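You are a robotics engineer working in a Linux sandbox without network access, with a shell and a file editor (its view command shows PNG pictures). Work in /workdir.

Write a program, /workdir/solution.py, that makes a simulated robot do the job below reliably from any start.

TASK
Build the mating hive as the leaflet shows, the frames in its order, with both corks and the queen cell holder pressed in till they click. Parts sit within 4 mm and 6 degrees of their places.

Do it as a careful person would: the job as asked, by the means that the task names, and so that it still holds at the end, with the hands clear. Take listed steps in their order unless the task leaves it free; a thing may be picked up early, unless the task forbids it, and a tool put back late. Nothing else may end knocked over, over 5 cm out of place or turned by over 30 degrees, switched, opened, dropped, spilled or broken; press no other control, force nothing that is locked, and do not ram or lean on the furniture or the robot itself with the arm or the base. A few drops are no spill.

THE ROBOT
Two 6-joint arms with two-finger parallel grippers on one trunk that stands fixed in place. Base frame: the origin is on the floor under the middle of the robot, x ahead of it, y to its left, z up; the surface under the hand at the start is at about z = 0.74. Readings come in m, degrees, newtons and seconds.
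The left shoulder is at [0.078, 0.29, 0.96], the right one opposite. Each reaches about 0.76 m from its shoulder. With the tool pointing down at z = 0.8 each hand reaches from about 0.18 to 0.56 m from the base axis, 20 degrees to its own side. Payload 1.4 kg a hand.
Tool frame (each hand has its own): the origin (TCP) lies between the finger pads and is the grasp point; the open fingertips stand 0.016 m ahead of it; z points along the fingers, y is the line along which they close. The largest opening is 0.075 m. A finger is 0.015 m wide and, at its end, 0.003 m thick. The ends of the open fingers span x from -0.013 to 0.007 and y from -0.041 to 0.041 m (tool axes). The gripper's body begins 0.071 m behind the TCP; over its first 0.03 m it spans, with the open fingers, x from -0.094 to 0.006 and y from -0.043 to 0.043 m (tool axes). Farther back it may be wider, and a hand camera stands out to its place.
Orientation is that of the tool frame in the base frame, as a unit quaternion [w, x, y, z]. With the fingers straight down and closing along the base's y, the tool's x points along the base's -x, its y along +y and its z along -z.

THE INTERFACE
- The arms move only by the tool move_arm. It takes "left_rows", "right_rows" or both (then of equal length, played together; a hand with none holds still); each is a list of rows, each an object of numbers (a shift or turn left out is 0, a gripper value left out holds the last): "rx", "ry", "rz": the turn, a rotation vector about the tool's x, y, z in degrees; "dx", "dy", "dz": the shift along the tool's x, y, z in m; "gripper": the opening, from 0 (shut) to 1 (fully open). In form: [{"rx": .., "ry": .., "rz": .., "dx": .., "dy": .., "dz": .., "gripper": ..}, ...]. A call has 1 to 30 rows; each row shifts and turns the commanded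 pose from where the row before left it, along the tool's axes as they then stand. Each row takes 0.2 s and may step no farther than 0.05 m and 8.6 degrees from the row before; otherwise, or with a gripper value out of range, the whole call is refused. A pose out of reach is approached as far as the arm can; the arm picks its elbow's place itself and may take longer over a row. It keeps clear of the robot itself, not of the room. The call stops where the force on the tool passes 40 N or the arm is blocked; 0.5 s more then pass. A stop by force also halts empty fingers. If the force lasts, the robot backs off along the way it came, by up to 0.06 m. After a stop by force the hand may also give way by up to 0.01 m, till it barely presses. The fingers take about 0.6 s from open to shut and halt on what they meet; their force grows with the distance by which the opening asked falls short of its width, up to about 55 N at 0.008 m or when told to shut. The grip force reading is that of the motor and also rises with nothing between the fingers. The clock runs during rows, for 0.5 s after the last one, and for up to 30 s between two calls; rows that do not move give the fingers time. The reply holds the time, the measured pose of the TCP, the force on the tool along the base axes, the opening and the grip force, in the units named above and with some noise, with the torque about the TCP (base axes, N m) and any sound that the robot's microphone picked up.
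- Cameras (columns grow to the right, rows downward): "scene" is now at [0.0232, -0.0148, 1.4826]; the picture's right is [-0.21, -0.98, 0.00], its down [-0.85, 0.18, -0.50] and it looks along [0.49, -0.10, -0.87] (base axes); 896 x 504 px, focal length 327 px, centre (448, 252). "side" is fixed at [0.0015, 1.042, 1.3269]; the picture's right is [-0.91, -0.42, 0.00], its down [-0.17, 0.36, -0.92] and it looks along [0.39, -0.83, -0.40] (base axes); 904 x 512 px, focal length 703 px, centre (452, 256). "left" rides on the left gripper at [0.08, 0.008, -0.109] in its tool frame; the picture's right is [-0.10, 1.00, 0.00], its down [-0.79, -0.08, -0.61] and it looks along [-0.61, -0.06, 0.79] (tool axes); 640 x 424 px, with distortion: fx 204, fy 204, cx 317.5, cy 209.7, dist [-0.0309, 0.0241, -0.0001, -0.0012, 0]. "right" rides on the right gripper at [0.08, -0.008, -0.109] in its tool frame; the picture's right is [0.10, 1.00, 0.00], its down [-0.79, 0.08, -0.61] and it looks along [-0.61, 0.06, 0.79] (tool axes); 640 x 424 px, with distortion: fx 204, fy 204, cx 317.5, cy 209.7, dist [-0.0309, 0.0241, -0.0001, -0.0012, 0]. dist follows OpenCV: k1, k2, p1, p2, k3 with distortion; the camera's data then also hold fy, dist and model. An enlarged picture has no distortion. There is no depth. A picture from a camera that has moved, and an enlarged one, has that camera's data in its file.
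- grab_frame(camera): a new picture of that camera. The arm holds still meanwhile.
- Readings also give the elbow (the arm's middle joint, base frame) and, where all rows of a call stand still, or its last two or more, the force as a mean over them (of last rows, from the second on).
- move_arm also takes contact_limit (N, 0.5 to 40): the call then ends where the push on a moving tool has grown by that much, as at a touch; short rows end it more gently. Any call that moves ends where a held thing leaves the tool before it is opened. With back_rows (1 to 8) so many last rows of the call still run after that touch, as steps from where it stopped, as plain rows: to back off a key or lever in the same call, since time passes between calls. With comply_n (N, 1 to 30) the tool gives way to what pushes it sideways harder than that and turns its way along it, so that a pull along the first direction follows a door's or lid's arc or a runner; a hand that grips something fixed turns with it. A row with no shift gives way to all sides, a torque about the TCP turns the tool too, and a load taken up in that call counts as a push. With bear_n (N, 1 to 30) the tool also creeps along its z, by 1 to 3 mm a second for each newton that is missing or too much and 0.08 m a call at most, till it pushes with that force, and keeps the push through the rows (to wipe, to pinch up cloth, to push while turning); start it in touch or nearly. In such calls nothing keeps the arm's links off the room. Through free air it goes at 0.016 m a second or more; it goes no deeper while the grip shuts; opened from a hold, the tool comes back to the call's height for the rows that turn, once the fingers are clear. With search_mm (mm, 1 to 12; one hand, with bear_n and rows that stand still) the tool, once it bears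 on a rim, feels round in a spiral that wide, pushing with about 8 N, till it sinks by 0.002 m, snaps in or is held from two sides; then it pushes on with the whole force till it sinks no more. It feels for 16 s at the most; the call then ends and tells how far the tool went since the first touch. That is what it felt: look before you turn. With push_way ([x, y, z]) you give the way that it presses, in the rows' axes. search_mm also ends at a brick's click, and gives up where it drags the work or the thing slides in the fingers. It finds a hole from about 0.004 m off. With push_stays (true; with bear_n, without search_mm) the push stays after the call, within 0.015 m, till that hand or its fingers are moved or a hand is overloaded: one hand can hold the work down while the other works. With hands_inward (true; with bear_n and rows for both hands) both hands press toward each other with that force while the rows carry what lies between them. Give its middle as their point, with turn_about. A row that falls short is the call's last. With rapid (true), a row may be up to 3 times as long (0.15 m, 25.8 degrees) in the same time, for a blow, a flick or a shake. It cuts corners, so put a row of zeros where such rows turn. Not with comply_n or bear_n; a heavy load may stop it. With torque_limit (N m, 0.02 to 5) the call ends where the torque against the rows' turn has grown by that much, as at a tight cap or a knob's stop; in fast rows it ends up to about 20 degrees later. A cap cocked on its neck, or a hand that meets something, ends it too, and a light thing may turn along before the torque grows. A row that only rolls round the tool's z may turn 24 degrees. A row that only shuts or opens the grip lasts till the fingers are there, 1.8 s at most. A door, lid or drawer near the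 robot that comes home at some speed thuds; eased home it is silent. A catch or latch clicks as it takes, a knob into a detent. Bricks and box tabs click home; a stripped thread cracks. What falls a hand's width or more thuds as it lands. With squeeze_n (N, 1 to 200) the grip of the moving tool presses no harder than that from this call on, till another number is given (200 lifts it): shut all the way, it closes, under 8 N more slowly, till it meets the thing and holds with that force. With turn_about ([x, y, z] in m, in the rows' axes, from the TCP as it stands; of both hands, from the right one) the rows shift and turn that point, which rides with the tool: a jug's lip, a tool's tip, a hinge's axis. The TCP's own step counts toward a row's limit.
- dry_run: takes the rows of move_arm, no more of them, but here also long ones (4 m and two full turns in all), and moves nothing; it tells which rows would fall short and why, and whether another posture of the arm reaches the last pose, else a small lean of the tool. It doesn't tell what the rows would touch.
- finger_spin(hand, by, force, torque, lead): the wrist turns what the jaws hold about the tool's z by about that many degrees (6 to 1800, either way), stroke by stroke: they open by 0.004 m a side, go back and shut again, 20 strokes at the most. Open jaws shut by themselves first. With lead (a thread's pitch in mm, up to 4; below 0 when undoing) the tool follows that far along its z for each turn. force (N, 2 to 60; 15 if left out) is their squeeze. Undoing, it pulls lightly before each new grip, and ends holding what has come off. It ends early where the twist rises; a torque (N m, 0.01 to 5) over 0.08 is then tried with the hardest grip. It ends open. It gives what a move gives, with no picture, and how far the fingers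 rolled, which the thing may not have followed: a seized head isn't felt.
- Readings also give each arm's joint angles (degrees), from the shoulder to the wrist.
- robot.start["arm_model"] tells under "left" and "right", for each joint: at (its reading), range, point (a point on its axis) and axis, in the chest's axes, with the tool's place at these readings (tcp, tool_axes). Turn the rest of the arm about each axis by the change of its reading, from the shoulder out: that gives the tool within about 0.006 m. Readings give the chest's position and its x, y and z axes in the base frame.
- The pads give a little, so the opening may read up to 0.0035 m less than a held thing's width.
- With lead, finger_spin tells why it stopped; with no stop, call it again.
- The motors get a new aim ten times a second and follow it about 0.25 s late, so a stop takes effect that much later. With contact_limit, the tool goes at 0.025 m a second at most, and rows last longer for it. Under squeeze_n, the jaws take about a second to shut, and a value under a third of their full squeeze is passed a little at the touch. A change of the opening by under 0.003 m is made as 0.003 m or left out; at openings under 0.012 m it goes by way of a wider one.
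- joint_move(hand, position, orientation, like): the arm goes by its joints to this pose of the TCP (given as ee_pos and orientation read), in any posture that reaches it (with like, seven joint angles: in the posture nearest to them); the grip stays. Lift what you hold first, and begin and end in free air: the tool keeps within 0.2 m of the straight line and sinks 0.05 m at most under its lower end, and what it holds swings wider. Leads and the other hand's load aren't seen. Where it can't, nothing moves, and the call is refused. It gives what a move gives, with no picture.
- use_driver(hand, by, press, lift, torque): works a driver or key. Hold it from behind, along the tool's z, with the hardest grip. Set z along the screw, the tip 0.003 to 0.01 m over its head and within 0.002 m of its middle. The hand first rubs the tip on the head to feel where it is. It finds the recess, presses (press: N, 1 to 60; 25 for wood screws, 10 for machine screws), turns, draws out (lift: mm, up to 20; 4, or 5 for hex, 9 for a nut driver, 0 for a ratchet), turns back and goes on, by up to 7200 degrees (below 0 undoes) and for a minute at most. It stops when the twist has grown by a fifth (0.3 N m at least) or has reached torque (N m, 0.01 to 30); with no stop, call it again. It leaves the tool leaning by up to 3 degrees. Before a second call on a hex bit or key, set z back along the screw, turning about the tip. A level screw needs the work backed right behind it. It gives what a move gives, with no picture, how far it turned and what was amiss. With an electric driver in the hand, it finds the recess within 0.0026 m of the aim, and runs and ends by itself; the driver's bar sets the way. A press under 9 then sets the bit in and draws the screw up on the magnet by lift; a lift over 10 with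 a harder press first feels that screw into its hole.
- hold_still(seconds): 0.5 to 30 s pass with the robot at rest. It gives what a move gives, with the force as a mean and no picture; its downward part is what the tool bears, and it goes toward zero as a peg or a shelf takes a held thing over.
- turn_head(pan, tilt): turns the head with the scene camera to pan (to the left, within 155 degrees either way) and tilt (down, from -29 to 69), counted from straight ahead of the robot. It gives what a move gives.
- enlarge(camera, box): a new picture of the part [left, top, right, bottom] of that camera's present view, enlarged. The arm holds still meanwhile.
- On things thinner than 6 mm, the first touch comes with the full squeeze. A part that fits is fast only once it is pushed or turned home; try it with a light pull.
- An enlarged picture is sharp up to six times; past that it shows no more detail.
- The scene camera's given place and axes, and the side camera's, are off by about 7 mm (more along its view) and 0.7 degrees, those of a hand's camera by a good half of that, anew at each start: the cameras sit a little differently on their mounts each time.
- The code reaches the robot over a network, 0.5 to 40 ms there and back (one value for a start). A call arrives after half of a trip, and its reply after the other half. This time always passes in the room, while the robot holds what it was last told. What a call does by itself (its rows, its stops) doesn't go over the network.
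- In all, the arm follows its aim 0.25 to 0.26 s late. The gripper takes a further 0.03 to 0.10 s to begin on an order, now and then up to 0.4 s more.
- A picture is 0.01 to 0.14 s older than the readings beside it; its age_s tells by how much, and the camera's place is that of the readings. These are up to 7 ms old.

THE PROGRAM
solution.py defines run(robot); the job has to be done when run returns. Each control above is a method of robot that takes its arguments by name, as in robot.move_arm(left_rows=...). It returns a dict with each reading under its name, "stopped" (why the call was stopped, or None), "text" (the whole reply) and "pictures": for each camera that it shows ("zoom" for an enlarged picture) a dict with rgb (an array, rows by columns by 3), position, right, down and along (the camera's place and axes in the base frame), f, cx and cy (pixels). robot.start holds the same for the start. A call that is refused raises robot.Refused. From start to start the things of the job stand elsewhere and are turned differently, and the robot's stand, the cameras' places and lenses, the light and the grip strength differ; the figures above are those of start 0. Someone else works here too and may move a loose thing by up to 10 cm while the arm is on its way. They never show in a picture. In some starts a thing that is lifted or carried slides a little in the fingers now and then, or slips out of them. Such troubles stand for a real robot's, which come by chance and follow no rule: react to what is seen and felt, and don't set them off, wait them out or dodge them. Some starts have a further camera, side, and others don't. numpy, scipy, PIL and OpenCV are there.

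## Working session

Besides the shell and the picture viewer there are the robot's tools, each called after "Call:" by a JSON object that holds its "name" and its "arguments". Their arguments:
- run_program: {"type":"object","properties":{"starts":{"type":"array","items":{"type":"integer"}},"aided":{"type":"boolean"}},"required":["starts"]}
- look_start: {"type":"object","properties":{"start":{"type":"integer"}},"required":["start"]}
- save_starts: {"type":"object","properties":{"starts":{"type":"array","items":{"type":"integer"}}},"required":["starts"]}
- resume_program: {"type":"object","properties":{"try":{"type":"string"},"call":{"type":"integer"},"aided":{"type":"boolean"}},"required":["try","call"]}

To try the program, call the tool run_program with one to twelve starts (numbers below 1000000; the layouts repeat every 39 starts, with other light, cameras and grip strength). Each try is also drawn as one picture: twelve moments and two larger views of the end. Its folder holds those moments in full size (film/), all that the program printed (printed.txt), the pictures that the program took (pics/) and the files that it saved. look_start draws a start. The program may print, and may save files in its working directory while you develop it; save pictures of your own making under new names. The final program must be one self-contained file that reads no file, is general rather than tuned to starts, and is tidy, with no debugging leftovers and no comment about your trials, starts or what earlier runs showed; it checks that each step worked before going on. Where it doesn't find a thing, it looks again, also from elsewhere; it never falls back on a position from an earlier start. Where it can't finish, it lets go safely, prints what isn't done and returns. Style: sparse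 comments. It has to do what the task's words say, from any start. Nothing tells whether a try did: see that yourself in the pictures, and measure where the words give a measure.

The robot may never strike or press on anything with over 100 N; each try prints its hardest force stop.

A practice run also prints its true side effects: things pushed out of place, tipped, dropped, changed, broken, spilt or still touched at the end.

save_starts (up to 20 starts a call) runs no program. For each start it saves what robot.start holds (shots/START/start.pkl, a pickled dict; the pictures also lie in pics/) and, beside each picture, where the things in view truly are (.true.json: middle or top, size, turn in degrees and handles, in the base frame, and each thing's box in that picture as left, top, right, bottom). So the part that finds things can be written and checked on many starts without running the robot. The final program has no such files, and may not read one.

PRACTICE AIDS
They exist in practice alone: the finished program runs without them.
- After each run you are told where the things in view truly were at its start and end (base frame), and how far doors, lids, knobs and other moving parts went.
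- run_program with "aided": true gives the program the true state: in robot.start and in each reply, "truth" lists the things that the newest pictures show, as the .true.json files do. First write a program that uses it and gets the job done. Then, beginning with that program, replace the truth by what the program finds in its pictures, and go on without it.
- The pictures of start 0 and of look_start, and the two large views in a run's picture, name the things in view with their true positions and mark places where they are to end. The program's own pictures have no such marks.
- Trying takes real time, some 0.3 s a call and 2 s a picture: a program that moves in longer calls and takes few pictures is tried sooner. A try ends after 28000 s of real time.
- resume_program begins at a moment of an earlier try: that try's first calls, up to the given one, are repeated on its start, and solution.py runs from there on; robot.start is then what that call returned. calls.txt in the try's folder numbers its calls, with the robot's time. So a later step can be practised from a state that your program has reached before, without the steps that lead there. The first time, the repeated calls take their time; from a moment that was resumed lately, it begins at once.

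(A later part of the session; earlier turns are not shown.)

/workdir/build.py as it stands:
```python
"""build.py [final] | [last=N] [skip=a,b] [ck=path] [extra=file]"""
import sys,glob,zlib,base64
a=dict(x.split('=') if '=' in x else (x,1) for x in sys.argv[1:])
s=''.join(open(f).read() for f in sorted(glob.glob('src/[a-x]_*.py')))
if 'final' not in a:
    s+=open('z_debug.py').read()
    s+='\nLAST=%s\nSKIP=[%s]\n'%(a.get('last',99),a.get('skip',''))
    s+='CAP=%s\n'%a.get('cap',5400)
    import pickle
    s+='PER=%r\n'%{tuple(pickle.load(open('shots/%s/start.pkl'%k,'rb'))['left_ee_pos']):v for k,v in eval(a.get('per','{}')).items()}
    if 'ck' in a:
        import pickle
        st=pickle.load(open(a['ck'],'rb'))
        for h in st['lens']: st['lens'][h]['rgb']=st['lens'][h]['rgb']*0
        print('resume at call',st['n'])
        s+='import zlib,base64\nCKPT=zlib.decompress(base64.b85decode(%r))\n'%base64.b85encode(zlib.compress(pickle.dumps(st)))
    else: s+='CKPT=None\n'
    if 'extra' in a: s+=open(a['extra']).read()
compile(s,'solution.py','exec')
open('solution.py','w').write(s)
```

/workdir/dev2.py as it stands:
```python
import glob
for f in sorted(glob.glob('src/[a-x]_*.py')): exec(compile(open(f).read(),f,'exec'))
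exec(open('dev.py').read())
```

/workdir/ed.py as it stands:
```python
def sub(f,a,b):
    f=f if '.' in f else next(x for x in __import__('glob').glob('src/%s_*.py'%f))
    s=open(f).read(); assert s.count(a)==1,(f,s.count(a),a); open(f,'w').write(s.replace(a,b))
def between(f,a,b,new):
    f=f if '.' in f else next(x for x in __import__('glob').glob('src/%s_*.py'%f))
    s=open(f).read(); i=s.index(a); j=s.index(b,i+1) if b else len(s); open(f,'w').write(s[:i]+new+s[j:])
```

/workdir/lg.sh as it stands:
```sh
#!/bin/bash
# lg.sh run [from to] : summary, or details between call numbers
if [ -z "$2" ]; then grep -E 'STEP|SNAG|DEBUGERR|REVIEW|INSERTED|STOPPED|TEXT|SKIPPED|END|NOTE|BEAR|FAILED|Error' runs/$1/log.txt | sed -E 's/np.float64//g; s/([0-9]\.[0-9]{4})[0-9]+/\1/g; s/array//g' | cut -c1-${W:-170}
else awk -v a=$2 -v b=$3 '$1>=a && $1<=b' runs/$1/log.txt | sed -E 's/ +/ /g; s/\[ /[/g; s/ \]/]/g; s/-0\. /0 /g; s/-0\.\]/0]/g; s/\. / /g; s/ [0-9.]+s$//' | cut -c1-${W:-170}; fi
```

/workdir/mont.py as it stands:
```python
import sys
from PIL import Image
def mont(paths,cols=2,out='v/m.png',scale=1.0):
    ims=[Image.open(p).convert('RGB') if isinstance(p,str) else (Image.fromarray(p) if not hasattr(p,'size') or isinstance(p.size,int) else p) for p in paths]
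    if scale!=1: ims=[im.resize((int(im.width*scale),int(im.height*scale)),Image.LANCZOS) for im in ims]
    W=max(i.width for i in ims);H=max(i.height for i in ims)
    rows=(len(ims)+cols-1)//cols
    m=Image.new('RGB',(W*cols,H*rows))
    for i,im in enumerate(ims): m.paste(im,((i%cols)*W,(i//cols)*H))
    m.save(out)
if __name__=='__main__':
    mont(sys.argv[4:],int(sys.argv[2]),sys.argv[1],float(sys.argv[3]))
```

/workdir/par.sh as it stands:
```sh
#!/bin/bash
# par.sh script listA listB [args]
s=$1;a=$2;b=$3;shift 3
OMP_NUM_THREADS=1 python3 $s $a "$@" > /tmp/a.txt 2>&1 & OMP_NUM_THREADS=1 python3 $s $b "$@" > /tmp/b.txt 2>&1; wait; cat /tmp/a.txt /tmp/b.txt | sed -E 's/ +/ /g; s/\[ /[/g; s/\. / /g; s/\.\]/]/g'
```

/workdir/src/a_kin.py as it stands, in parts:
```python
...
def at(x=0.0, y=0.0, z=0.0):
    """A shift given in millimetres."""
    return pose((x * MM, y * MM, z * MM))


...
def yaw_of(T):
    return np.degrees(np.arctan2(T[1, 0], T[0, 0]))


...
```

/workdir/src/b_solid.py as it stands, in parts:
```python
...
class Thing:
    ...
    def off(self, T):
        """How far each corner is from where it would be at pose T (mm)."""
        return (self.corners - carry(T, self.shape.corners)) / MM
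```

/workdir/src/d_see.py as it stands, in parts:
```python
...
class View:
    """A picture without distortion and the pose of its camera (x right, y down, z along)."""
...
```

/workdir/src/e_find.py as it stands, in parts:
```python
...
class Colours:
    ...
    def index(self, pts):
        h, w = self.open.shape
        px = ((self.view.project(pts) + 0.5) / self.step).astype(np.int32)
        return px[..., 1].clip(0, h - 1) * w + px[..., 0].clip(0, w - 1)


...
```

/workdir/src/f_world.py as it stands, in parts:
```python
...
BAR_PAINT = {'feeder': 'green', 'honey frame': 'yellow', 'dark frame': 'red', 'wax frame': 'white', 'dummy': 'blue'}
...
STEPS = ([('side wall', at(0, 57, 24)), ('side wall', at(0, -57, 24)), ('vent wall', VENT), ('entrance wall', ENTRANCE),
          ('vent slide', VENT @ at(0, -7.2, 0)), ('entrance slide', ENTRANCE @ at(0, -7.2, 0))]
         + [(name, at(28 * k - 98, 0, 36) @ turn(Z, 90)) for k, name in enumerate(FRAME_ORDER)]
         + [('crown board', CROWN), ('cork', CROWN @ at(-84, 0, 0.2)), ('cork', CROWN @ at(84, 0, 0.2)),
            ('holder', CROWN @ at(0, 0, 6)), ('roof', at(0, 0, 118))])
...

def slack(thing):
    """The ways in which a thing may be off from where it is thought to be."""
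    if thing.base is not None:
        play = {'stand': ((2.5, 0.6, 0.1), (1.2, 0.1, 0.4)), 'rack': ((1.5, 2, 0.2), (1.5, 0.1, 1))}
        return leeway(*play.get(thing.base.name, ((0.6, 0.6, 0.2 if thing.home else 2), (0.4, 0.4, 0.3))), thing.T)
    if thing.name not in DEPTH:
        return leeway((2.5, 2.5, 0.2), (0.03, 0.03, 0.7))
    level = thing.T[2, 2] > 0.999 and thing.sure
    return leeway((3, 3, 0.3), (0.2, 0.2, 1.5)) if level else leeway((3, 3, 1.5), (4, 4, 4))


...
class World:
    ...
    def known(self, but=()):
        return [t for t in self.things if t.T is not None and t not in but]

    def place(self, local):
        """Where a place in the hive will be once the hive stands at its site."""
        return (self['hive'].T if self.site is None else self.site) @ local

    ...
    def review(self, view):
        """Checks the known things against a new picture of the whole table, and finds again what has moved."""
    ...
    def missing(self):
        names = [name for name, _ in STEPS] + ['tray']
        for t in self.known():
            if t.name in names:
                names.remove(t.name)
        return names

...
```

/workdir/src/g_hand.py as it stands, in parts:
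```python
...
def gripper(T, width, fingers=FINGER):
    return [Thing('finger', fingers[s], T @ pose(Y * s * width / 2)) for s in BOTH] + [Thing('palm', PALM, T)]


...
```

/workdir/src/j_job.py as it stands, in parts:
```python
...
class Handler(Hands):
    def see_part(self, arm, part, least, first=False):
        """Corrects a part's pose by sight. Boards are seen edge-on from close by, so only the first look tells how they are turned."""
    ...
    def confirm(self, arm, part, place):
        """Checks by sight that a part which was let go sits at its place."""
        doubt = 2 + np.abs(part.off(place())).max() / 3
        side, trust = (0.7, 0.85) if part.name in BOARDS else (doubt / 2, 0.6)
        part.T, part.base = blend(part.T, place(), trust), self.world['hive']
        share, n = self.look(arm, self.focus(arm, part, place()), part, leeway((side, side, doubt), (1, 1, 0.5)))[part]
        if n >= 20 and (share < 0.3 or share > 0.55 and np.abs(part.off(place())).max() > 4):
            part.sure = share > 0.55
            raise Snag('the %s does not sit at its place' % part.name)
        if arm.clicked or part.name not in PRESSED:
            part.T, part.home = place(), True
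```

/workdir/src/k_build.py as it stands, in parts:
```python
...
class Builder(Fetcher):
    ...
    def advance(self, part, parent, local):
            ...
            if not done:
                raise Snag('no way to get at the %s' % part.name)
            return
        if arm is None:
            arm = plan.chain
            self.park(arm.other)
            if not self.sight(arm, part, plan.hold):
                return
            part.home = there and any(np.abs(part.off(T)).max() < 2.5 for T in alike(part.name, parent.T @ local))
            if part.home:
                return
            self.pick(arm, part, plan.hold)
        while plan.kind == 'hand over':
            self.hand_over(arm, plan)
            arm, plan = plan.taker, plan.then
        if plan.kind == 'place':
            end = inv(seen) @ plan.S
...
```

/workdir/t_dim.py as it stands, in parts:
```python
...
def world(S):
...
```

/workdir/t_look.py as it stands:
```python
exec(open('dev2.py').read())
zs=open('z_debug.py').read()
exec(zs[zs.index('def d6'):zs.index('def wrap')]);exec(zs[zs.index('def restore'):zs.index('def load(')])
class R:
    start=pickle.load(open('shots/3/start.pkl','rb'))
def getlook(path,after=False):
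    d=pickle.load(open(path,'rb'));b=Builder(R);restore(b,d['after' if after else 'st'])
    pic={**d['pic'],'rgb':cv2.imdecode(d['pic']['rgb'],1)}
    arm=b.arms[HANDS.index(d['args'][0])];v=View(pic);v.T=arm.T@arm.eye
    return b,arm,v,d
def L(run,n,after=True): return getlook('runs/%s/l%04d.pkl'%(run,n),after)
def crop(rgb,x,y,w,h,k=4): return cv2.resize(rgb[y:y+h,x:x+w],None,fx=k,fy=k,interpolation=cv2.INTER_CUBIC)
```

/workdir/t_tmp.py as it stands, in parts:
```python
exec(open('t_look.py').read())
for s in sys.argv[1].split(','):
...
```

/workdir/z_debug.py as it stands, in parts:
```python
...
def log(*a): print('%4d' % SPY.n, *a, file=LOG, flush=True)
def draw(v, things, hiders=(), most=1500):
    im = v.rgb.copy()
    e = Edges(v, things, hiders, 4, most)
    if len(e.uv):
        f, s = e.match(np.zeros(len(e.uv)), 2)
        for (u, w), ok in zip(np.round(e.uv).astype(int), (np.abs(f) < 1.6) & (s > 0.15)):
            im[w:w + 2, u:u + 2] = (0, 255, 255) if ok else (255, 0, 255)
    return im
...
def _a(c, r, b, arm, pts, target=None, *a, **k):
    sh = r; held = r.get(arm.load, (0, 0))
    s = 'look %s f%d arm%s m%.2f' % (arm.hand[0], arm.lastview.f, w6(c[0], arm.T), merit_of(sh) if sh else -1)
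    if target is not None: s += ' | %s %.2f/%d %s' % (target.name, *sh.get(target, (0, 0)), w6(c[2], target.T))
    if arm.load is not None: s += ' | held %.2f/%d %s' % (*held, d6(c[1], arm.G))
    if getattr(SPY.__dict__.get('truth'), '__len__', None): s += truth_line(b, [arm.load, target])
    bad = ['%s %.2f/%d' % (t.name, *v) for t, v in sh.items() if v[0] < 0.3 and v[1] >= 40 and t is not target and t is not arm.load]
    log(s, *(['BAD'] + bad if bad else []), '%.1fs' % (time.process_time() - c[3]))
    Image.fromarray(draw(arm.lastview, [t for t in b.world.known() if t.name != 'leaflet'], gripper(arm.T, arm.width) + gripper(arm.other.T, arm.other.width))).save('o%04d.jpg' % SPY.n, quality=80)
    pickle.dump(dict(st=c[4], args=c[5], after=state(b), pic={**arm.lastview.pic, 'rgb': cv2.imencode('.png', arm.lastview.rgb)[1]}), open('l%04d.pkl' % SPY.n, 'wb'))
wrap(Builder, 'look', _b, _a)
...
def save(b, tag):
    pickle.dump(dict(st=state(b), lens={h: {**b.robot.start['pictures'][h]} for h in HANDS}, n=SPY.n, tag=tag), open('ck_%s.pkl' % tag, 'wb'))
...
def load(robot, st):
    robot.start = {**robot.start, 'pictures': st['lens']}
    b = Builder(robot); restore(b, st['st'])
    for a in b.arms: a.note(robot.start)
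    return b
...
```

```bash
cd /workdir; W=175 ./lg.sh 016_start14 648 690 | grep -v " go \| grip\|RECOV"; python3 mont.py /tmp/m.jpg 2 0.8 runs/016_start14/o0661.jpg runs/016_start14/o0684.jpg runs/016_start14/o0655.jpg runs/016_start14/s0392.jpg 2>&1 | tail -1
```

```text
 649 glide r err [1.3 0.5 -3.1 0.1 0.2 0.1] F [0.5 0.5 -2.5]
 650 look r f479 arm[0.4 0.6 -2.1 -0.2 -0.1 -0.1] m0.77 | held 0.85/278 [-0.2 0.4 1.7 0.2 0.3 -0.1] T:hone[-13 -14 2.] BAD vent slide 0.29/132
 653 look r f388 arm[0.1 -0.8 0.7 0 0 -0.1] m0.70 | hive 0.61/125 [-0.1 -0.2 -0.1 0 0 0.1] | held 0.80/282 [0 -0.1 -0.3 0.3 0 0] T:hone[-14 -15 2.]
 654 glide r err [-0.4 0.3 -0.1 0.1 0.3 0.4] F [5.8 2.6 -0.7]
 655 glide r err [1.4 0.5 1.7 0.3 -0.2 -0.2] F [-3.2 -1.3 -2.]
 656 look r f451 arm[-0.9 0.2 0.8 0 0.1 0.1] m0.66 | hive 0.26/111 [0.1 -0.2 0 0 0 0] | held 0.83/228 [-0.1 0.2 1.7 -1 0.5 0.1] T:hone[-14 -17 4.]
 658 look r f476 arm[0 -0.9 -0.2 0 0 -0.1] m0.76 | hive 0.32/97 [-0.1 0.4 0 0 0 0] | held 0.87/200 [0 -0.1 0 -0.4 0 0.1] T:hone[-14 -17 4.]
 659 glide r err [-1 -0.1 5.1 -0.2 -0.5 0] F [-3.5 -2.5 7.9]
 660 glide r err [-0.6 0.2 1.8 0 -0.1 0.1] F [3.9 2.1 1.2]
 662 glide r err [0.5 1 -0.3 0 -0.3 0.4] F [4.7 0.6 -0.5]
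 662 before confirm [-0.6 -0.3 2.9 -0.2 -0.6 0.1]
 663 look r f514 arm[0.9 -0.4 -0.5 0 0 -0.1] m0.77 | honey frame 0.91/184 [0.4 -2 3 -1.3 -0.4 0] T:hone[-14 -17 4.] BAD vent wall 0.14/99
 663 SNAG the honey frame does not sit at its place ['run', 'step', 'advance', 'insert', 'confirm']
 665 glide r err [-1 0.8 -0.1 0.1 0 0.3] F [4.4 1.4 1.9]
 674 NOTE search [] missing ['feeder']
 674 REVIEW missing ['feeder'] []
 674 PLAN honey frame right place 1.5 [-1 0 81.4] y z [0.3 0 -1.] S [477.3 -135.1 776.]
 678 look r f514 arm[0.3 -0.3 0.3 -0.1 0.1 -0.1] m0.74 | honey frame 0.64/200 [0 -0.3 0.8 -0.1 -0.1 -0.1] T:hone[-14 -17 5.] BAD vent wall 0.26/104
 680 look r f514 arm[-0.4 0.3 -0.2 0 0.1 0.1] m0.75 | honey frame 0.86/186 [0.3 0.7 -2.1 0.3 0.1 0.2] T:hone[-14 -16 3.] BAD vent wall 0.12/97
 681 glide r err [-0.1 0.3 1.1 -0.1 -0.2 -0.2] F [-1.8 -1.8 0.8]
 682 look r f481 arm[-0.8 0.3 0.8 -0.1 -0.1 0.1] m0.76 | honey frame 0.89/176 [0.2 0.5 -1 0.4 0.2 0] T:hone[-13 -16 2.] BAD vent wall 0.12/89
 683 glide r err [-1.1 0.2 0.9 -0.1 0 -0.1] F [-2.6 -0.9 0.]
 684 look r f493 arm[-0.1 -0.2 -0.1 0 0 0.] m0.76 | honey frame 0.93/173 [-0.1 0.1 0.5 0.2 0 -0.1] T:hone[-13 -16 2.] BAD vent wall 0.18/92
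 686 glide r err [0.7 -0.1 0.4 0.1 0 -0.1] F [-5.8 -1.7 -3.5]
 687 look r f493 arm[0 0.4 -0.2 0 -0.1 0.1] m0.77 | held 0.78/282 [-0.8 0.4 -0.3 1 -0.6 -0.2] T:hone[-14 -15 2.]
 689 look r f390 arm[0.3 -0.8 -0.9 -0.1 0.1 -0.2] m0.77 | hive 0.76/124 [0 -0.1 0 0 0 0.] | held 0.80/282 [-0.1 -0.1 -0.4 0 -0.6 0.1] T:hone[-15 -16 2.]
 690 glide r err [-2.3 0 0.1 0.1 0.7 0.1] F [6.6 2 1.2]
FileNotFoundError: [Errno 2] No such file or directory: 'runs/016_start14/o0661.jpg'
```

```bash
cd /workdir; cat > e12.py <<'E'
from ed import *
sub('j',"share > 0.55 and np.abs(part.off(place())).max() > 4):","share > 0.55 and astray(part, place()) > 4):")
sub('k',"any(np.abs(part.off(T)).max() < 2.5 for T in alike","any(astray(part, T) < 2.5 for T in alike")
sub('f',"def slack(thing):",'''def astray(part, T):
    """How far a part is from a place (mm). A frame's height is seen poorly, and it sits either well or far too high."""
    return np.abs(part.off(T) * (1, 1, 0.6 if part.name in BAR_PAINT else 1)).max()


def slack(thing):''')
sub('z_debug.py',"""    Image.fromarray(draw(arm.lastview, [t for t in b.world.known() if t.name != 'leaflet'], gripper(arm.T, arm.width) + gripper(arm.other.T, arm.other.width))).save('o%04d.jpg' % SPY.n, quality=80)
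""","")
sub('z_debug.py',"cv2.imencode('.png', arm.lastview.rgb)[1]","cv2.imencode('.png', arm.lastview.rgb, [cv2.IMWRITE_PNG_COMPRESSION, 1])[1]")
sub('z_debug.py',"    if arm.load is not None: s += ' | held","    if arm.load is not None and arm.bias: s += ' bias%+.0f' % arm.bias\n    if arm.load is not None: s += ' | held")
E
python3 e12.py; cat > t_o.py <<'E'
"""t_o.py run n,n,.. [cols scale]: overlays of looks -> /tmp/m.jpg"""
exec(open('t_look.py').read())
exec(zs[zs.index('def draw'):zs.index('def d6')])
ims=[]
for n in sys.argv[2].split(','):
    b,arm,v,d=L(sys.argv[1],int(n))
    ims.append(draw(v,[t for t in b.world.known() if t.name!='leaflet'],gripper(arm.T,arm.width)+gripper(arm.other.T,arm.other.width)) if len(sys.argv)<6 else v.rgb)
c=int(sys.argv[3]) if len(sys.argv)>3 else 2; k=float(sys.argv[4]) if len(sys.argv)>4 else 1
ims+=[ims[0]*0]*(-len(ims)%c)
Image.fromarray(cv2.resize(np.vstack([np.hstack(ims[i:i+c]) for i in range(0,len(ims),c)]),None,fx=k,fy=k,interpolation=cv2.INTER_AREA if k<1 else cv2.INTER_CUBIC)).save('/tmp/m.jpg',quality=88)
E
ls shots | paste -s; time ./par.sh t_dry.py 12 8 | cut -c1-220 | tail -20
```

```text
0	1	10	11	12	13	14	15	16	17	18	19	2	3	4	5	6	7	8	9
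== start 12 [0.44 -0.14]
prepare FETCH vent slide [200 -226]->[342 -209] R(0,0,54)x set down 12.3 h3.5 > drag > SHOVE holder [592 -42] [-57 -93] -10deg 10.9>0.8 > FETCH holder [532 -136]->[359 -542] R(4,0,7)y set down 16.1 h0.8 43 2 26s 
== start 8 [0.44 -0.14]
prepare FETCH vent slide [567 -161]->[332 114] R(0,1,54)x set down 5.3 h1.3 > FETCH entrance slide [212 -116]->[289 -341] R(2,-2,53)x set down 7.0 h4.5 > FETCH holder [221 -203]->[356 -387] R(4,0,8)y set down 15.9 h1.7 3
real	1m2.197s
user	1m51.469s
sys	0m2.004s
```

```bash
cd /workdir; cat > t_tmp.py <<'E'
exec(open('t_look.py').read())
b,arm,v,d=L('016_start13',282)
st=pickle.load(open('shots/13/start.pkl','rb')); view=View(st['pictures']['scene'])
w=b.world; w.things=[t for t in w.things if t.name!='vent wall']; w.due=STEPS[2]; w.review(view); print(w.missing())
b,arm,v,d=L('016_start0',227,False)
def picture(pts,least=250): arm.view=v; v.T=arm.T@arm.eye; return v
arm.picture=picture; p=b.world['vent wall']; print(yaw_of(p.T)); b.see_part(arm,p,0.45,True); print(yaw_of(p.T)); b.see_part(arm,p,0.45); print(yaw_of(p.T), astray(p,p.T@at(0,0,3)))
E
python3 t_tmp.py && python3 build.py cap=5600
```

```text
['vent wall', 'crown board', 'roof']
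101.52830199266187
-78.55427111883702
-78.55427111883702 2.999964929301435
```

Call:
{"name": "run_program", "arguments": {"starts": [20,21,22,23,24,25,26,27,28,29,30,31], "aided": true}}

```text
start 20: the program crashed; ended at 245 s after 76 calls; force stops 0; side effects: none; picture: runs/017_start20/film.png
truly, at the start (base frame, m): side wall middle [0.52, 0.115, 0.794], turned -83.0 degrees; side wall middle [0.568, 0.122, 0.794], turned -83.0 degrees; entrance wall middle [0.475, 0.047, 0.794], turned -83.0 degrees; entrance slide middle [0.269, -0.368, 0.744], turned -5.0 degrees; vent wall middle [0.459, 0.17, 0.794], turned -83.0 degrees; vent slide middle [0.359, -0.369, 0.744], turned -65.0 degrees; frame feeder middle [0.314, 0.067, 0.792], turned -94.0 degrees; honey frame middle [0.321, 0.174, 0.792], turned -94.0 degrees; dark comb frame middle [0.309, -0.005, 0.792], turned -94.0 degrees; dark comb frame middle [0.325, 0.246, 0.792], turned -94.0 degrees; dark comb frame middle [0.316, 0.102, 0.792], turned -94.0 degrees; honey frame middle [0.311, 0.031, 0.792], turned -94.0 degrees; wax sheet frame middle [0.323, 0.21, 0.792], turned -94.0 degrees; dummy board middle [0.318, 0.138, 0.792], turned -94.0 degrees; crown board middle [0.324, -0.592, 0.753], turned -97.0 degrees; hive roof middle [0.63, -0.588, 0.776], turned 176.0 degrees
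truly, at the end (base frame, m): side wall middle [0.52, 0.115, 0.794], turned -83.0 degrees; side wall middle [0.568, 0.122, 0.794], turned -83.0 degrees; entrance wall middle [0.475, 0.047, 0.794], turned -83.0 degrees; entrance slide middle [0.269, -0.368, 0.744], turned -5.0 degrees; vent wall middle [0.459, 0.17, 0.794], turned -83.0 degrees; vent slide middle [0.359, -0.369, 0.744], turned -65.0 degrees; frame feeder middle [0.314, 0.067, 0.792], turned -94.0 degrees; honey frame middle [0.321, 0.174, 0.792], turned -94.0 degrees; dark comb frame middle [0.309, -0.005, 0.792], turned -94.0 degrees; dark comb frame middle [0.325, 0.246, 0.792], turned -94.0 degrees; dark comb frame middle [0.316, 0.102, 0.792], turned -94.0 degrees; honey frame middle [0.311, 0.031, 0.792], turned -94.0 degrees; wax sheet frame middle [0.323, 0.21, 0.792], turned -94.0 degrees; dummy board middle [0.318, 0.138, 0.792], turned -94.0 degrees; crown board middle [0.324, -0.592, 0.753], turned -97.0 degrees; hive roof middle [0.63, -0.588, 0.776], turned 176.0 degrees
get(id(a.load)), 'hold': a.hold.__dict__ if a.load else None} for a in b.arms]))
              ^^^^^^^^^^^^^^^^^^^^^^^^^^^^^^^^^^^^^^^^^^^^^^^^^^^^^^^^^^^^^^^^^^^^^^^^^^^^^^^^^^^^^^^^^^^^^^^^^^^^^^^^^^^^^^^^^^^^^^^^^^^^^^^^^^^^^^^^^^^^^^^^^^^^^^^^^^^^^^^^^^^^^^^^^^^^^^^^^^^^^^^^^^^^^^^^^^^^^^^^^^^^^^^^^^^^^^^^^
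_pickle.PicklingError: Can't pickle <class '<run_path>.Arm'>: import of module '<run_path>' failed

During handling of the above exception, another exception occurred:

Traceback (most recent call last):
  File "solution.py", line 2826, in run
    log('FAILED', traceback.format_exc()[-900:]); save(b, 'fail'); print('FAILED', repr(e)[:200])
                                                  ~~~~^^^^^^^^^^^
  File "solution.py", line 2789, in save
    pickle.dump(dict(st=state(b), lens={h: {**b.robot.start['pictures'][h]} for h in HANDS}, n=SPY.n, tag=tag), open('ck_%s.pkl' % tag, 'wb'))
                        ~~~~~^^^
  File "solution.py", line 2785, in state
    return pickle.dumps(dict(things=[{**{k: v for k, v in t.__dict__.items() if k not in ('shape', 'base')}, 'base': idx.get(id(t.base))} for t in w.things],
           ~~~~~~~~~~~~^^^^^^^^^^^^^^^^^^^^^^^^^^^^^^^^^^^^^^^^^^^^^^^^^^^^^^^^^^^^^^^^^^^^^^^^^^^^^^^^^^^^^^^^^^^^^^^^^^^^^^^^^^^^^^^^^^^^^^^^^^^^^^^^^^^^^^
_pickle.PicklingError: Can't pickle <class '<run_path>.Arm'>: import of module '<run_path>' failed

start 21: the program crashed; ended at 155 s after 63 calls; force stops 0; side effects: none; picture: runs/017_start21/film.png
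truly, at the start (base frame, m): side wall middle [0.481, -0.004, 0.794], turned -86.0 degrees; side wall middle [0.529, -0.001, 0.794], turned -86.0 degrees; entrance wall middle [0.431, -0.07, 0.794], turned -86.0 degrees; entrance slide middle [0.318, -0.454, 0.744], turned -13.0 degrees; vent wall middle [0.423, 0.054, 0.794], turned -86.0 degrees; vent slide middle [0.226, -0.25, 0.747], turned -138.0 degrees; frame feeder middle [0.298, 0.009, 0.792], turned -93.0 degrees; honey frame middle [0.305, 0.117, 0.792], turned -93.0 degrees; dark comb frame middle [0.294, -0.063, 0.792], turned -93.0 degrees; dark comb frame middle [0.309, 0.189, 0.792], turned -93.0 degrees; dark comb frame middle [0.3, 0.045, 0.792], turned -93.0 degrees; honey frame middle [0.296, -0.027, 0.792], turned -93.0 degrees; wax sheet frame middle [0.307, 0.153, 0.792], turned -93.0 degrees; dummy board middle [0.302, 0.081, 0.792], turned -93.0 degrees; crown board middle [0.293, -0.677, 0.753], turned -80.0 degrees; hive roof middle [0.578, -0.686, 0.776], turned -5.0 degrees
truly, at the end (base frame, m): side wall middle [0.496, -0.291, 0.81], turned -90.0 degrees; side wall middle [0.529, -0.001, 0.794], turned -86.0 degrees; entrance wall middle [0.431, -0.07, 0.794], turned -86.0 degrees; entrance slide middle [0.318, -0.454, 0.744], turned -13.0 degrees; vent wall middle [0.423, 0.054, 0.794], turned -86.0 degrees; vent slide middle [0.226, -0.25, 0.747], turned -138.0 degrees; frame feeder middle [0.298, 0.009, 0.792], turned -93.0 degrees; honey frame middle [0.305, 0.117, 0.792], turned -93.0 degrees; dark comb frame middle [0.294, -0.063, 0.792], turned -93.0 degrees; dark comb frame middle [0.309, 0.189, 0.792], turned -93.0 degrees; dark comb frame middle [0.3, 0.045, 0.792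], turned -93.0 degrees; honey frame middle [0.296, -0.027, 0.792], turned -93.0 degrees; wax sheet frame middle [0.307, 0.153, 0.792], turned -93.0 degrees; dummy board middle [0.302, 0.081, 0.792], turned -93.0 degrees; crown board middle [0.293, -0.677, 0.753], turned -80.0 degrees; hive roof middle [0.578, -0.686, 0.776], turned -5.0 degrees
get(id(a.load)), 'hold': a.hold.__dict__ if a.load else None} for a in b.arms]))
              ^^^^^^^^^^^^^^^^^^^^^^^^^^^^^^^^^^^^^^^^^^^^^^^^^^^^^^^^^^^^^^^^^^^^^^^^^^^^^^^^^^^^^^^^^^^^^^^^^^^^^^^^^^^^^^^^^^^^^^^^^^^^^^^^^^^^^^^^^^^^^^^^^^^^^^^^^^^^^^^^^^^^^^^^^^^^^^^^^^^^^^^^^^^^^^^^^^^^^^^^^^^^^^^^^^^^^^^^^
_pickle.PicklingError: Can't pickle <class '<run_path>.Arm'>: import of module '<run_path>' failed

During handling of the above exception, another exception occurred:

Traceback (most recent call last):
  File "solution.py", line 2826, in run
    log('FAILED', traceback.format_exc()[-900:]); save(b, 'fail'); print('FAILED', repr(e)[:200])
                                                  ~~~~^^^^^^^^^^^
  File "solution.py", line 2789, in save
    pickle.dump(dict(st=state(b), lens={h: {**b.robot.start['pictures'][h]} for h in HANDS}, n=SPY.n, tag=tag), open('ck_%s.pkl' % tag, 'wb'))
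                        ~~~~~^^^
  File "solution.py", line 2785, in state
    return pickle.dumps(dict(things=[{**{k: v for k, v in t.__dict__.items() if k not in ('shape', 'base')}, 'base': idx.get(id(t.base))} for t in w.things],
           ~~~~~~~~~~~~^^^^^^^^^^^^^^^^^^^^^^^^^^^^^^^^^^^^^^^^^^^^^^^^^^^^^^^^^^^^^^^^^^^^^^^^^^^^^^^^^^^^^^^^^^^^^^^^^^^^^^^^^^^^^^^^^^^^^^^^^^^^^^^^^^^^^^
_pickle.PicklingError: Can't pickle <class '<run_path>.Arm'>: import of module '<run_path>' failed

start 22: the program crashed; ended at 145 s after 55 calls; force stops 0; side effects: none; picture: runs/017_start22/film.png
truly, at the start (base frame, m): side wall middle [0.471, 0.085, 0.794], turned -89.0 degrees; side wall middle [0.519, 0.086, 0.794], turned -89.0 degrees; entrance wall middle [0.419, 0.023, 0.794], turned -89.0 degrees; entrance slide middle [0.233, -0.208, 0.744], turned -115.0 degrees; vent wall middle [0.417, 0.147, 0.794], turned -89.0 degrees; vent slide middle [0.226, -0.289, 0.744], turned 173.0 degrees; frame feeder middle [0.299, 0.034, 0.792], turned -85.0 degrees; honey frame middle [0.291, 0.141, 0.792], turned -85.0 degrees; dark comb frame middle [0.305, -0.038, 0.792], turned -85.0 degrees; dark comb frame middle [0.285, 0.213, 0.792], turned -85.0 degrees; dark comb frame middle [0.296, 0.07, 0.792], turned -85.0 degrees; honey frame middle [0.302, -0.002, 0.792], turned -85.0 degrees; wax sheet frame middle [0.288, 0.177, 0.792], turned -85.0 degrees; dummy board middle [0.293, 0.106, 0.792], turned -85.0 degrees; crown board middle [0.276, -0.562, 0.753], turned -89.0 degrees; hive roof middle [0.505, -0.622, 0.776], turned -98.0 degrees
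truly, at the end (base frame, m): side wall middle [0.471, 0.085, 0.794], turned -89.0 degrees; side wall middle [0.519, 0.086, 0.794], turned -89.0 degrees; entrance wall middle [0.419, 0.023, 0.794], turned -89.0 degrees; entrance slide middle [0.233, -0.208, 0.744], turned -115.0 degrees; vent wall middle [0.417, 0.147, 0.794], turned -89.0 degrees; vent slide middle [0.226, -0.289, 0.744], turned 173.0 degrees; frame feeder middle [0.299, 0.034, 0.792], turned -85.0 degrees; honey frame middle [0.291, 0.141, 0.792], turned -85.0 degrees; dark comb frame middle [0.305, -0.038, 0.792], turned -85.0 degrees; dark comb frame middle [0.285, 0.213, 0.792], turned -85.0 degrees; dark comb frame middle [0.296, 0.07, 0.792], turned -85.0 degrees; honey frame middle [0.302, -0.002, 0.792], turned -85.0 degrees; wax sheet frame middle [0.288, 0.177, 0.792], turned -85.0 degrees; dummy board middle [0.293, 0.106, 0.792], turned -85.0 degrees; crown board middle [0.276, -0.562, 0.753], turned -89.0 degrees; hive roof middle [0.505, -0.622, 0.776], turned -98.0 degrees
get(id(a.load)), 'hold': a.hold.__dict__ if a.load else None} for a in b.arms]))
              ^^^^^^^^^^^^^^^^^^^^^^^^^^^^^^^^^^^^^^^^^^^^^^^^^^^^^^^^^^^^^^^^^^^^^^^^^^^^^^^^^^^^^^^^^^^^^^^^^^^^^^^^^^^^^^^^^^^^^^^^^^^^^^^^^^^^^^^^^^^^^^^^^^^^^^^^^^^^^^^^^^^^^^^^^^^^^^^^^^^^^^^^^^^^^^^^^^^^^^^^^^^^^^^^^^^^^^^^^
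_pickle.PicklingError: Can't pickle <class '<run_path>.Arm'>: import of module '<run_path>' failed

During handling of the above exception, another exception occurred:

Traceback (most recent call last):
  File "solution.py", line 2826, in run
    log('FAILED', traceback.format_exc()[-900:]); save(b, 'fail'); print('FAILED', repr(e)[:200])
                                                  ~~~~^^^^^^^^^^^
  File "solution.py", line 2789, in save
    pickle.dump(dict(st=state(b), lens={h: {**b.robot.start['pictures'][h]} for h in HANDS}, n=SPY.n, tag=tag), open('ck_%s.pkl' % tag, 'wb'))
                        ~~~~~^^^
  File "solution.py", line 2785, in state
    return pickle.dumps(dict(things=[{**{k: v for k, v in t.__dict__.items() if k not in ('shape', 'base')}, 'base': idx.get(id(t.base))} for t in w.things],
           ~~~~~~~~~~~~^^^^^^^^^^^^^^^^^^^^^^^^^^^^^^^^^^^^^^^^^^^^^^^^^^^^^^^^^^^^^^^^^^^^^^^^^^^^^^^^^^^^^^^^^^^^^^^^^^^^^^^^^^^^^^^^^^^^^^^^^^^^^^^^^^^^^^
_pickle.PicklingError: Can't pickle <class '<run_path>.Arm'>: import of module '<run_path>' failed

start 23: the program crashed; ended at 153 s after 65 calls; force stops 0; side effects: none; picture: runs/017_start23/film.png
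truly, at the start (base frame, m): side wall middle [0.52, 0.258, 0.794], turned -92.0 degrees; side wall middle [0.568, 0.256, 0.794], turned -92.0 degrees; entrance wall middle [0.465, 0.198, 0.794], turned -92.0 degrees; entrance slide middle [0.224, -0.186, 0.744], turned 14.0 degrees; vent wall middle [0.469, 0.322, 0.794], turned -92.0 degrees; vent slide middle [0.392, -0.142, 0.751], turned 0.0 degrees; frame feeder middle [0.352, 0.165, 0.792], turned -91.0 degrees; honey frame middle [0.355, 0.273, 0.792], turned -91.0 degrees; dark comb frame middle [0.351, 0.093, 0.792], turned -91.0 degrees; dark comb frame middle [0.356, 0.345, 0.792], turned -91.0 degrees; dark comb frame middle [0.353, 0.201, 0.792], turned -91.0 degrees; honey frame middle [0.351, 0.129, 0.792], turned -91.0 degrees; wax sheet frame middle [0.355, 0.309, 0.792], turned -91.0 degrees; dummy board middle [0.354, 0.237, 0.792], turned -91.0 degrees; crown board middle [0.314, -0.382, 0.753], turned -86.0 degrees; hive roof middle [0.644, -0.452, 0.776], turned -88.0 degrees
truly, at the end (base frame, m): side wall middle [0.52, 0.258, 0.794], turned -92.0 degrees; side wall middle [0.547, -0.089, 0.81], turned -90.0 degrees; entrance wall middle [0.464, 0.198, 0.794], turned -92.0 degrees; entrance slide middle [0.224, -0.186, 0.744], turned 14.0 degrees; vent wall middle [0.468, 0.322, 0.794], turned -92.0 degrees; vent slide middle [0.392, -0.142, 0.751], turned 0.0 degrees; frame feeder middle [0.352, 0.165, 0.792], turned -91.0 degrees; honey frame middle [0.355, 0.273, 0.792], turned -91.0 degrees; dark comb frame middle [0.351, 0.093, 0.792], turned -91.0 degrees; dark comb frame middle [0.356, 0.345, 0.792], turned -91.0 degrees; dark comb frame middle [0.353, 0.201, 0.792], turned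 -91.0 degrees; honey frame middle [0.351, 0.129, 0.792], turned -91.0 degrees; wax sheet frame middle [0.355, 0.309, 0.792], turned -91.0 degrees; dummy board middle [0.354, 0.237, 0.792], turned -91.0 degrees; crown board middle [0.314, -0.382, 0.753], turned -86.0 degrees; hive roof middle [0.644, -0.452, 0.776], turned -88.0 degrees
get(id(a.load)), 'hold': a.hold.__dict__ if a.load else None} for a in b.arms]))
              ^^^^^^^^^^^^^^^^^^^^^^^^^^^^^^^^^^^^^^^^^^^^^^^^^^^^^^^^^^^^^^^^^^^^^^^^^^^^^^^^^^^^^^^^^^^^^^^^^^^^^^^^^^^^^^^^^^^^^^^^^^^^^^^^^^^^^^^^^^^^^^^^^^^^^^^^^^^^^^^^^^^^^^^^^^^^^^^^^^^^^^^^^^^^^^^^^^^^^^^^^^^^^^^^^^^^^^^^^
_pickle.PicklingError: Can't pickle <class '<run_path>.Arm'>: import of module '<run_path>' failed

During handling of the above exception, another exception occurred:

Traceback (most recent call last):
  File "solution.py", line 2826, in run
    log('FAILED', traceback.format_exc()[-900:]); save(b, 'fail'); print('FAILED', repr(e)[:200])
                                                  ~~~~^^^^^^^^^^^
  File "solution.py", line 2789, in save
    pickle.dump(dict(st=state(b), lens={h: {**b.robot.start['pictures'][h]} for h in HANDS}, n=SPY.n, tag=tag), open('ck_%s.pkl' % tag, 'wb'))
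                        ~~~~~^^^
  File "solution.py", line 2785, in state
    return pickle.dumps(dict(things=[{**{k: v for k, v in t.__dict__.items() if k not in ('shape', 'base')}, 'base': idx.get(id(t.base))} for t in w.things],
           ~~~~~~~~~~~~^^^^^^^^^^^^^^^^^^^^^^^^^^^^^^^^^^^^^^^^^^^^^^^^^^^^^^^^^^^^^^^^^^^^^^^^^^^^^^^^^^^^^^^^^^^^^^^^^^^^^^^^^^^^^^^^^^^^^^^^^^^^^^^^^^^^^^
_pickle.PicklingError: Can't pickle <class '<run_path>.Arm'>: import of module '<run_path>' failed

start 24: the program crashed; ended at 317 s after 103 calls; force stops 0; side effects: none; picture: runs/017_start24/film.png
truly, at the start (base frame, m): side wall middle [0.501, 0.112, 0.794], turned -83.0 degrees; side wall middle [0.549, 0.118, 0.794], turned -83.0 degrees; entrance wall middle [0.456, 0.044, 0.794], turned -83.0 degrees; entrance slide middle [0.593, -0.301, 0.744], turned -27.0 degrees; vent wall middle [0.441, 0.167, 0.794], turned -83.0 degrees; vent slide middle [0.321, -0.379, 0.744], turned 42.0 degrees; frame feeder middle [0.313, 0.306, 0.78], turned 95.0 degrees; honey frame middle [0.258, 0.171, 0.792], turned -85.0 degrees; dark comb frame middle [0.272, -0.008, 0.792], turned -85.0 degrees; dark comb frame middle [0.252, 0.243, 0.792], turned -85.0 degrees; dark comb frame middle [0.264, 0.099, 0.792], turned -85.0 degrees; honey frame middle [0.269, 0.028, 0.792], turned -85.0 degrees; wax sheet frame middle [0.255, 0.207, 0.792], turned -85.0 degrees; dummy board middle [0.261, 0.135, 0.792], turned -85.0 degrees; crown board middle [0.275, -0.602, 0.753], turned 81.0 degrees; hive roof middle [0.55, -0.542, 0.776], turned -173.0 degrees
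truly, at the end (base frame, m): side wall middle [0.501, 0.112, 0.794], turned -83.0 degrees; side wall middle [0.549, 0.118, 0.794], turned -83.0 degrees; entrance wall middle [0.456, 0.044, 0.794], turned -83.0 degrees; entrance slide middle [0.593, -0.301, 0.744], turned -27.0 degrees; vent wall middle [0.441, 0.167, 0.794], turned -83.0 degrees; vent slide middle [0.321, -0.379, 0.744], turned 42.0 degrees; frame feeder middle [0.313, 0.306, 0.78], turned 95.0 degrees; honey frame middle [0.258, 0.171, 0.792], turned -85.0 degrees; dark comb frame middle [0.272, -0.008, 0.792], turned -85.0 degrees; dark comb frame middle [0.252, 0.243, 0.792], turned -85.0 degrees; dark comb frame middle [0.264, 0.099, 0.792], turned -85.0 degrees; honey frame middle [0.269, 0.028, 0.792], turned -85.0 degrees; wax sheet frame middle [0.255, 0.207, 0.792], turned -85.0 degrees; dummy board middle [0.261, 0.135, 0.792], turned -85.0 degrees; crown board middle [0.275, -0.602, 0.753], turned 81.0 degrees; hive roof middle [0.55, -0.542, 0.776], turned -173.0 degrees
get(id(a.load)), 'hold': a.hold.__dict__ if a.load else None} for a in b.arms]))
              ^^^^^^^^^^^^^^^^^^^^^^^^^^^^^^^^^^^^^^^^^^^^^^^^^^^^^^^^^^^^^^^^^^^^^^^^^^^^^^^^^^^^^^^^^^^^^^^^^^^^^^^^^^^^^^^^^^^^^^^^^^^^^^^^^^^^^^^^^^^^^^^^^^^^^^^^^^^^^^^^^^^^^^^^^^^^^^^^^^^^^^^^^^^^^^^^^^^^^^^^^^^^^^^^^^^^^^^^^
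_pickle.PicklingError: Can't pickle <class '<run_path>.Arm'>: import of module '<run_path>' failed

During handling of the above exception, another exception occurred:

Traceback (most recent call last):
  File "solution.py", line 2826, in run
    log('FAILED', traceback.format_exc()[-900:]); save(b, 'fail'); print('FAILED', repr(e)[:200])
                                                  ~~~~^^^^^^^^^^^
  File "solution.py", line 2789, in save
    pickle.dump(dict(st=state(b), lens={h: {**b.robot.start['pictures'][h]} for h in HANDS}, n=SPY.n, tag=tag), open('ck_%s.pkl' % tag, 'wb'))
                        ~~~~~^^^
  File "solution.py", line 2785, in state
    return pickle.dumps(dict(things=[{**{k: v for k, v in t.__dict__.items() if k not in ('shape', 'base')}, 'base': idx.get(id(t.base))} for t in w.things],
           ~~~~~~~~~~~~^^^^^^^^^^^^^^^^^^^^^^^^^^^^^^^^^^^^^^^^^^^^^^^^^^^^^^^^^^^^^^^^^^^^^^^^^^^^^^^^^^^^^^^^^^^^^^^^^^^^^^^^^^^^^^^^^^^^^^^^^^^^^^^^^^^^^^
_pickle.PicklingError: Can't pickle <class '<run_path>.Arm'>: import of module '<run_path>' failed

start 25: the program crashed; ended at 152 s after 70 calls; force stops 0; side effects: none; picture: runs/017_start25/film.png
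truly, at the start (base frame, m): side wall middle [0.56, 0.095, 0.794], turned -95.0 degrees; side wall middle [0.608, 0.091, 0.794], turned -95.0 degrees; entrance wall middle [0.501, 0.039, 0.794], turned -95.0 degrees; entrance slide middle [0.326, -0.274, 0.747], turned 108.0 degrees; vent wall middle [0.513, 0.162, 0.794], turned -95.0 degrees; vent slide middle [0.368, -0.374, 0.744], turned 10.0 degrees; frame feeder middle [0.317, 0.058, 0.792], turned -96.0 degrees; honey frame middle [0.329, 0.166, 0.792], turned -96.0 degrees; dark comb frame middle [0.31, -0.013, 0.792], turned -96.0 degrees; dark comb frame middle [0.336, 0.237, 0.792], turned -96.0 degrees; dark comb frame middle [0.321, 0.094, 0.792], turned -96.0 degrees; honey frame middle [0.314, 0.022, 0.792], turned -96.0 degrees; wax sheet frame middle [0.333, 0.201, 0.792], turned -96.0 degrees; dummy board middle [0.325, 0.13, 0.792], turned -96.0 degrees; crown board middle [0.337, -0.6, 0.753], turned -90.0 degrees; hive roof middle [0.5, -0.661, 0.776], turned -91.0 degrees
truly, at the end (base frame, m): side wall middle [0.547, -0.24, 0.81], turned -90.0 degrees; side wall middle [0.608, 0.091, 0.794], turned -95.0 degrees; entrance wall middle [0.501, 0.039, 0.794], turned -95.0 degrees; entrance slide middle [0.326, -0.274, 0.747], turned 108.0 degrees; vent wall middle [0.513, 0.162, 0.794], turned -95.0 degrees; vent slide middle [0.368, -0.374, 0.744], turned 10.0 degrees; frame feeder middle [0.317, 0.058, 0.792], turned -96.0 degrees; honey frame middle [0.329, 0.166, 0.792], turned -96.0 degrees; dark comb frame middle [0.31, -0.013, 0.792], turned -96.0 degrees; dark comb frame middle [0.336, 0.237, 0.792], turned -96.0 degrees; dark comb frame middle [0.321, 0.094, 0.792], turned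 -96.0 degrees; honey frame middle [0.314, 0.022, 0.792], turned -96.0 degrees; wax sheet frame middle [0.333, 0.201, 0.792], turned -96.0 degrees; dummy board middle [0.325, 0.13, 0.792], turned -96.0 degrees; crown board middle [0.337, -0.6, 0.753], turned -90.0 degrees; hive roof middle [0.5, -0.661, 0.776], turned -91.0 degrees
get(id(a.load)), 'hold': a.hold.__dict__ if a.load else None} for a in b.arms]))
              ^^^^^^^^^^^^^^^^^^^^^^^^^^^^^^^^^^^^^^^^^^^^^^^^^^^^^^^^^^^^^^^^^^^^^^^^^^^^^^^^^^^^^^^^^^^^^^^^^^^^^^^^^^^^^^^^^^^^^^^^^^^^^^^^^^^^^^^^^^^^^^^^^^^^^^^^^^^^^^^^^^^^^^^^^^^^^^^^^^^^^^^^^^^^^^^^^^^^^^^^^^^^^^^^^^^^^^^^^
_pickle.PicklingError: Can't pickle <class '<run_path>.Arm'>: import of module '<run_path>' failed

During handling of the above exception, another exception occurred:

Traceback (most recent call last):
  File "solution.py", line 2826, in run
    log('FAILED', traceback.format_exc()[-900:]); save(b, 'fail'); print('FAILED', repr(e)[:200])
                                                  ~~~~^^^^^^^^^^^
  File "solution.py", line 2789, in save
    pickle.dump(dict(st=state(b), lens={h: {**b.robot.start['pictures'][h]} for h in HANDS}, n=SPY.n, tag=tag), open('ck_%s.pkl' % tag, 'wb'))
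                        ~~~~~^^^
  File "solution.py", line 2785, in state
    return pickle.dumps(dict(things=[{**{k: v for k, v in t.__dict__.items() if k not in ('shape', 'base')}, 'base': idx.get(id(t.base))} for t in w.things],
           ~~~~~~~~~~~~^^^^^^^^^^^^^^^^^^^^^^^^^^^^^^^^^^^^^^^^^^^^^^^^^^^^^^^^^^^^^^^^^^^^^^^^^^^^^^^^^^^^^^^^^^^^^^^^^^^^^^^^^^^^^^^^^^^^^^^^^^^^^^^^^^^^^^
_pickle.PicklingError: Can't pickle <class '<run_path>.Arm'>: import of module '<run_path>' failed

start 26: the program crashed; ended at 189 s after 81 calls; force stops 0; side effects: none; picture: runs/017_start26/film.png
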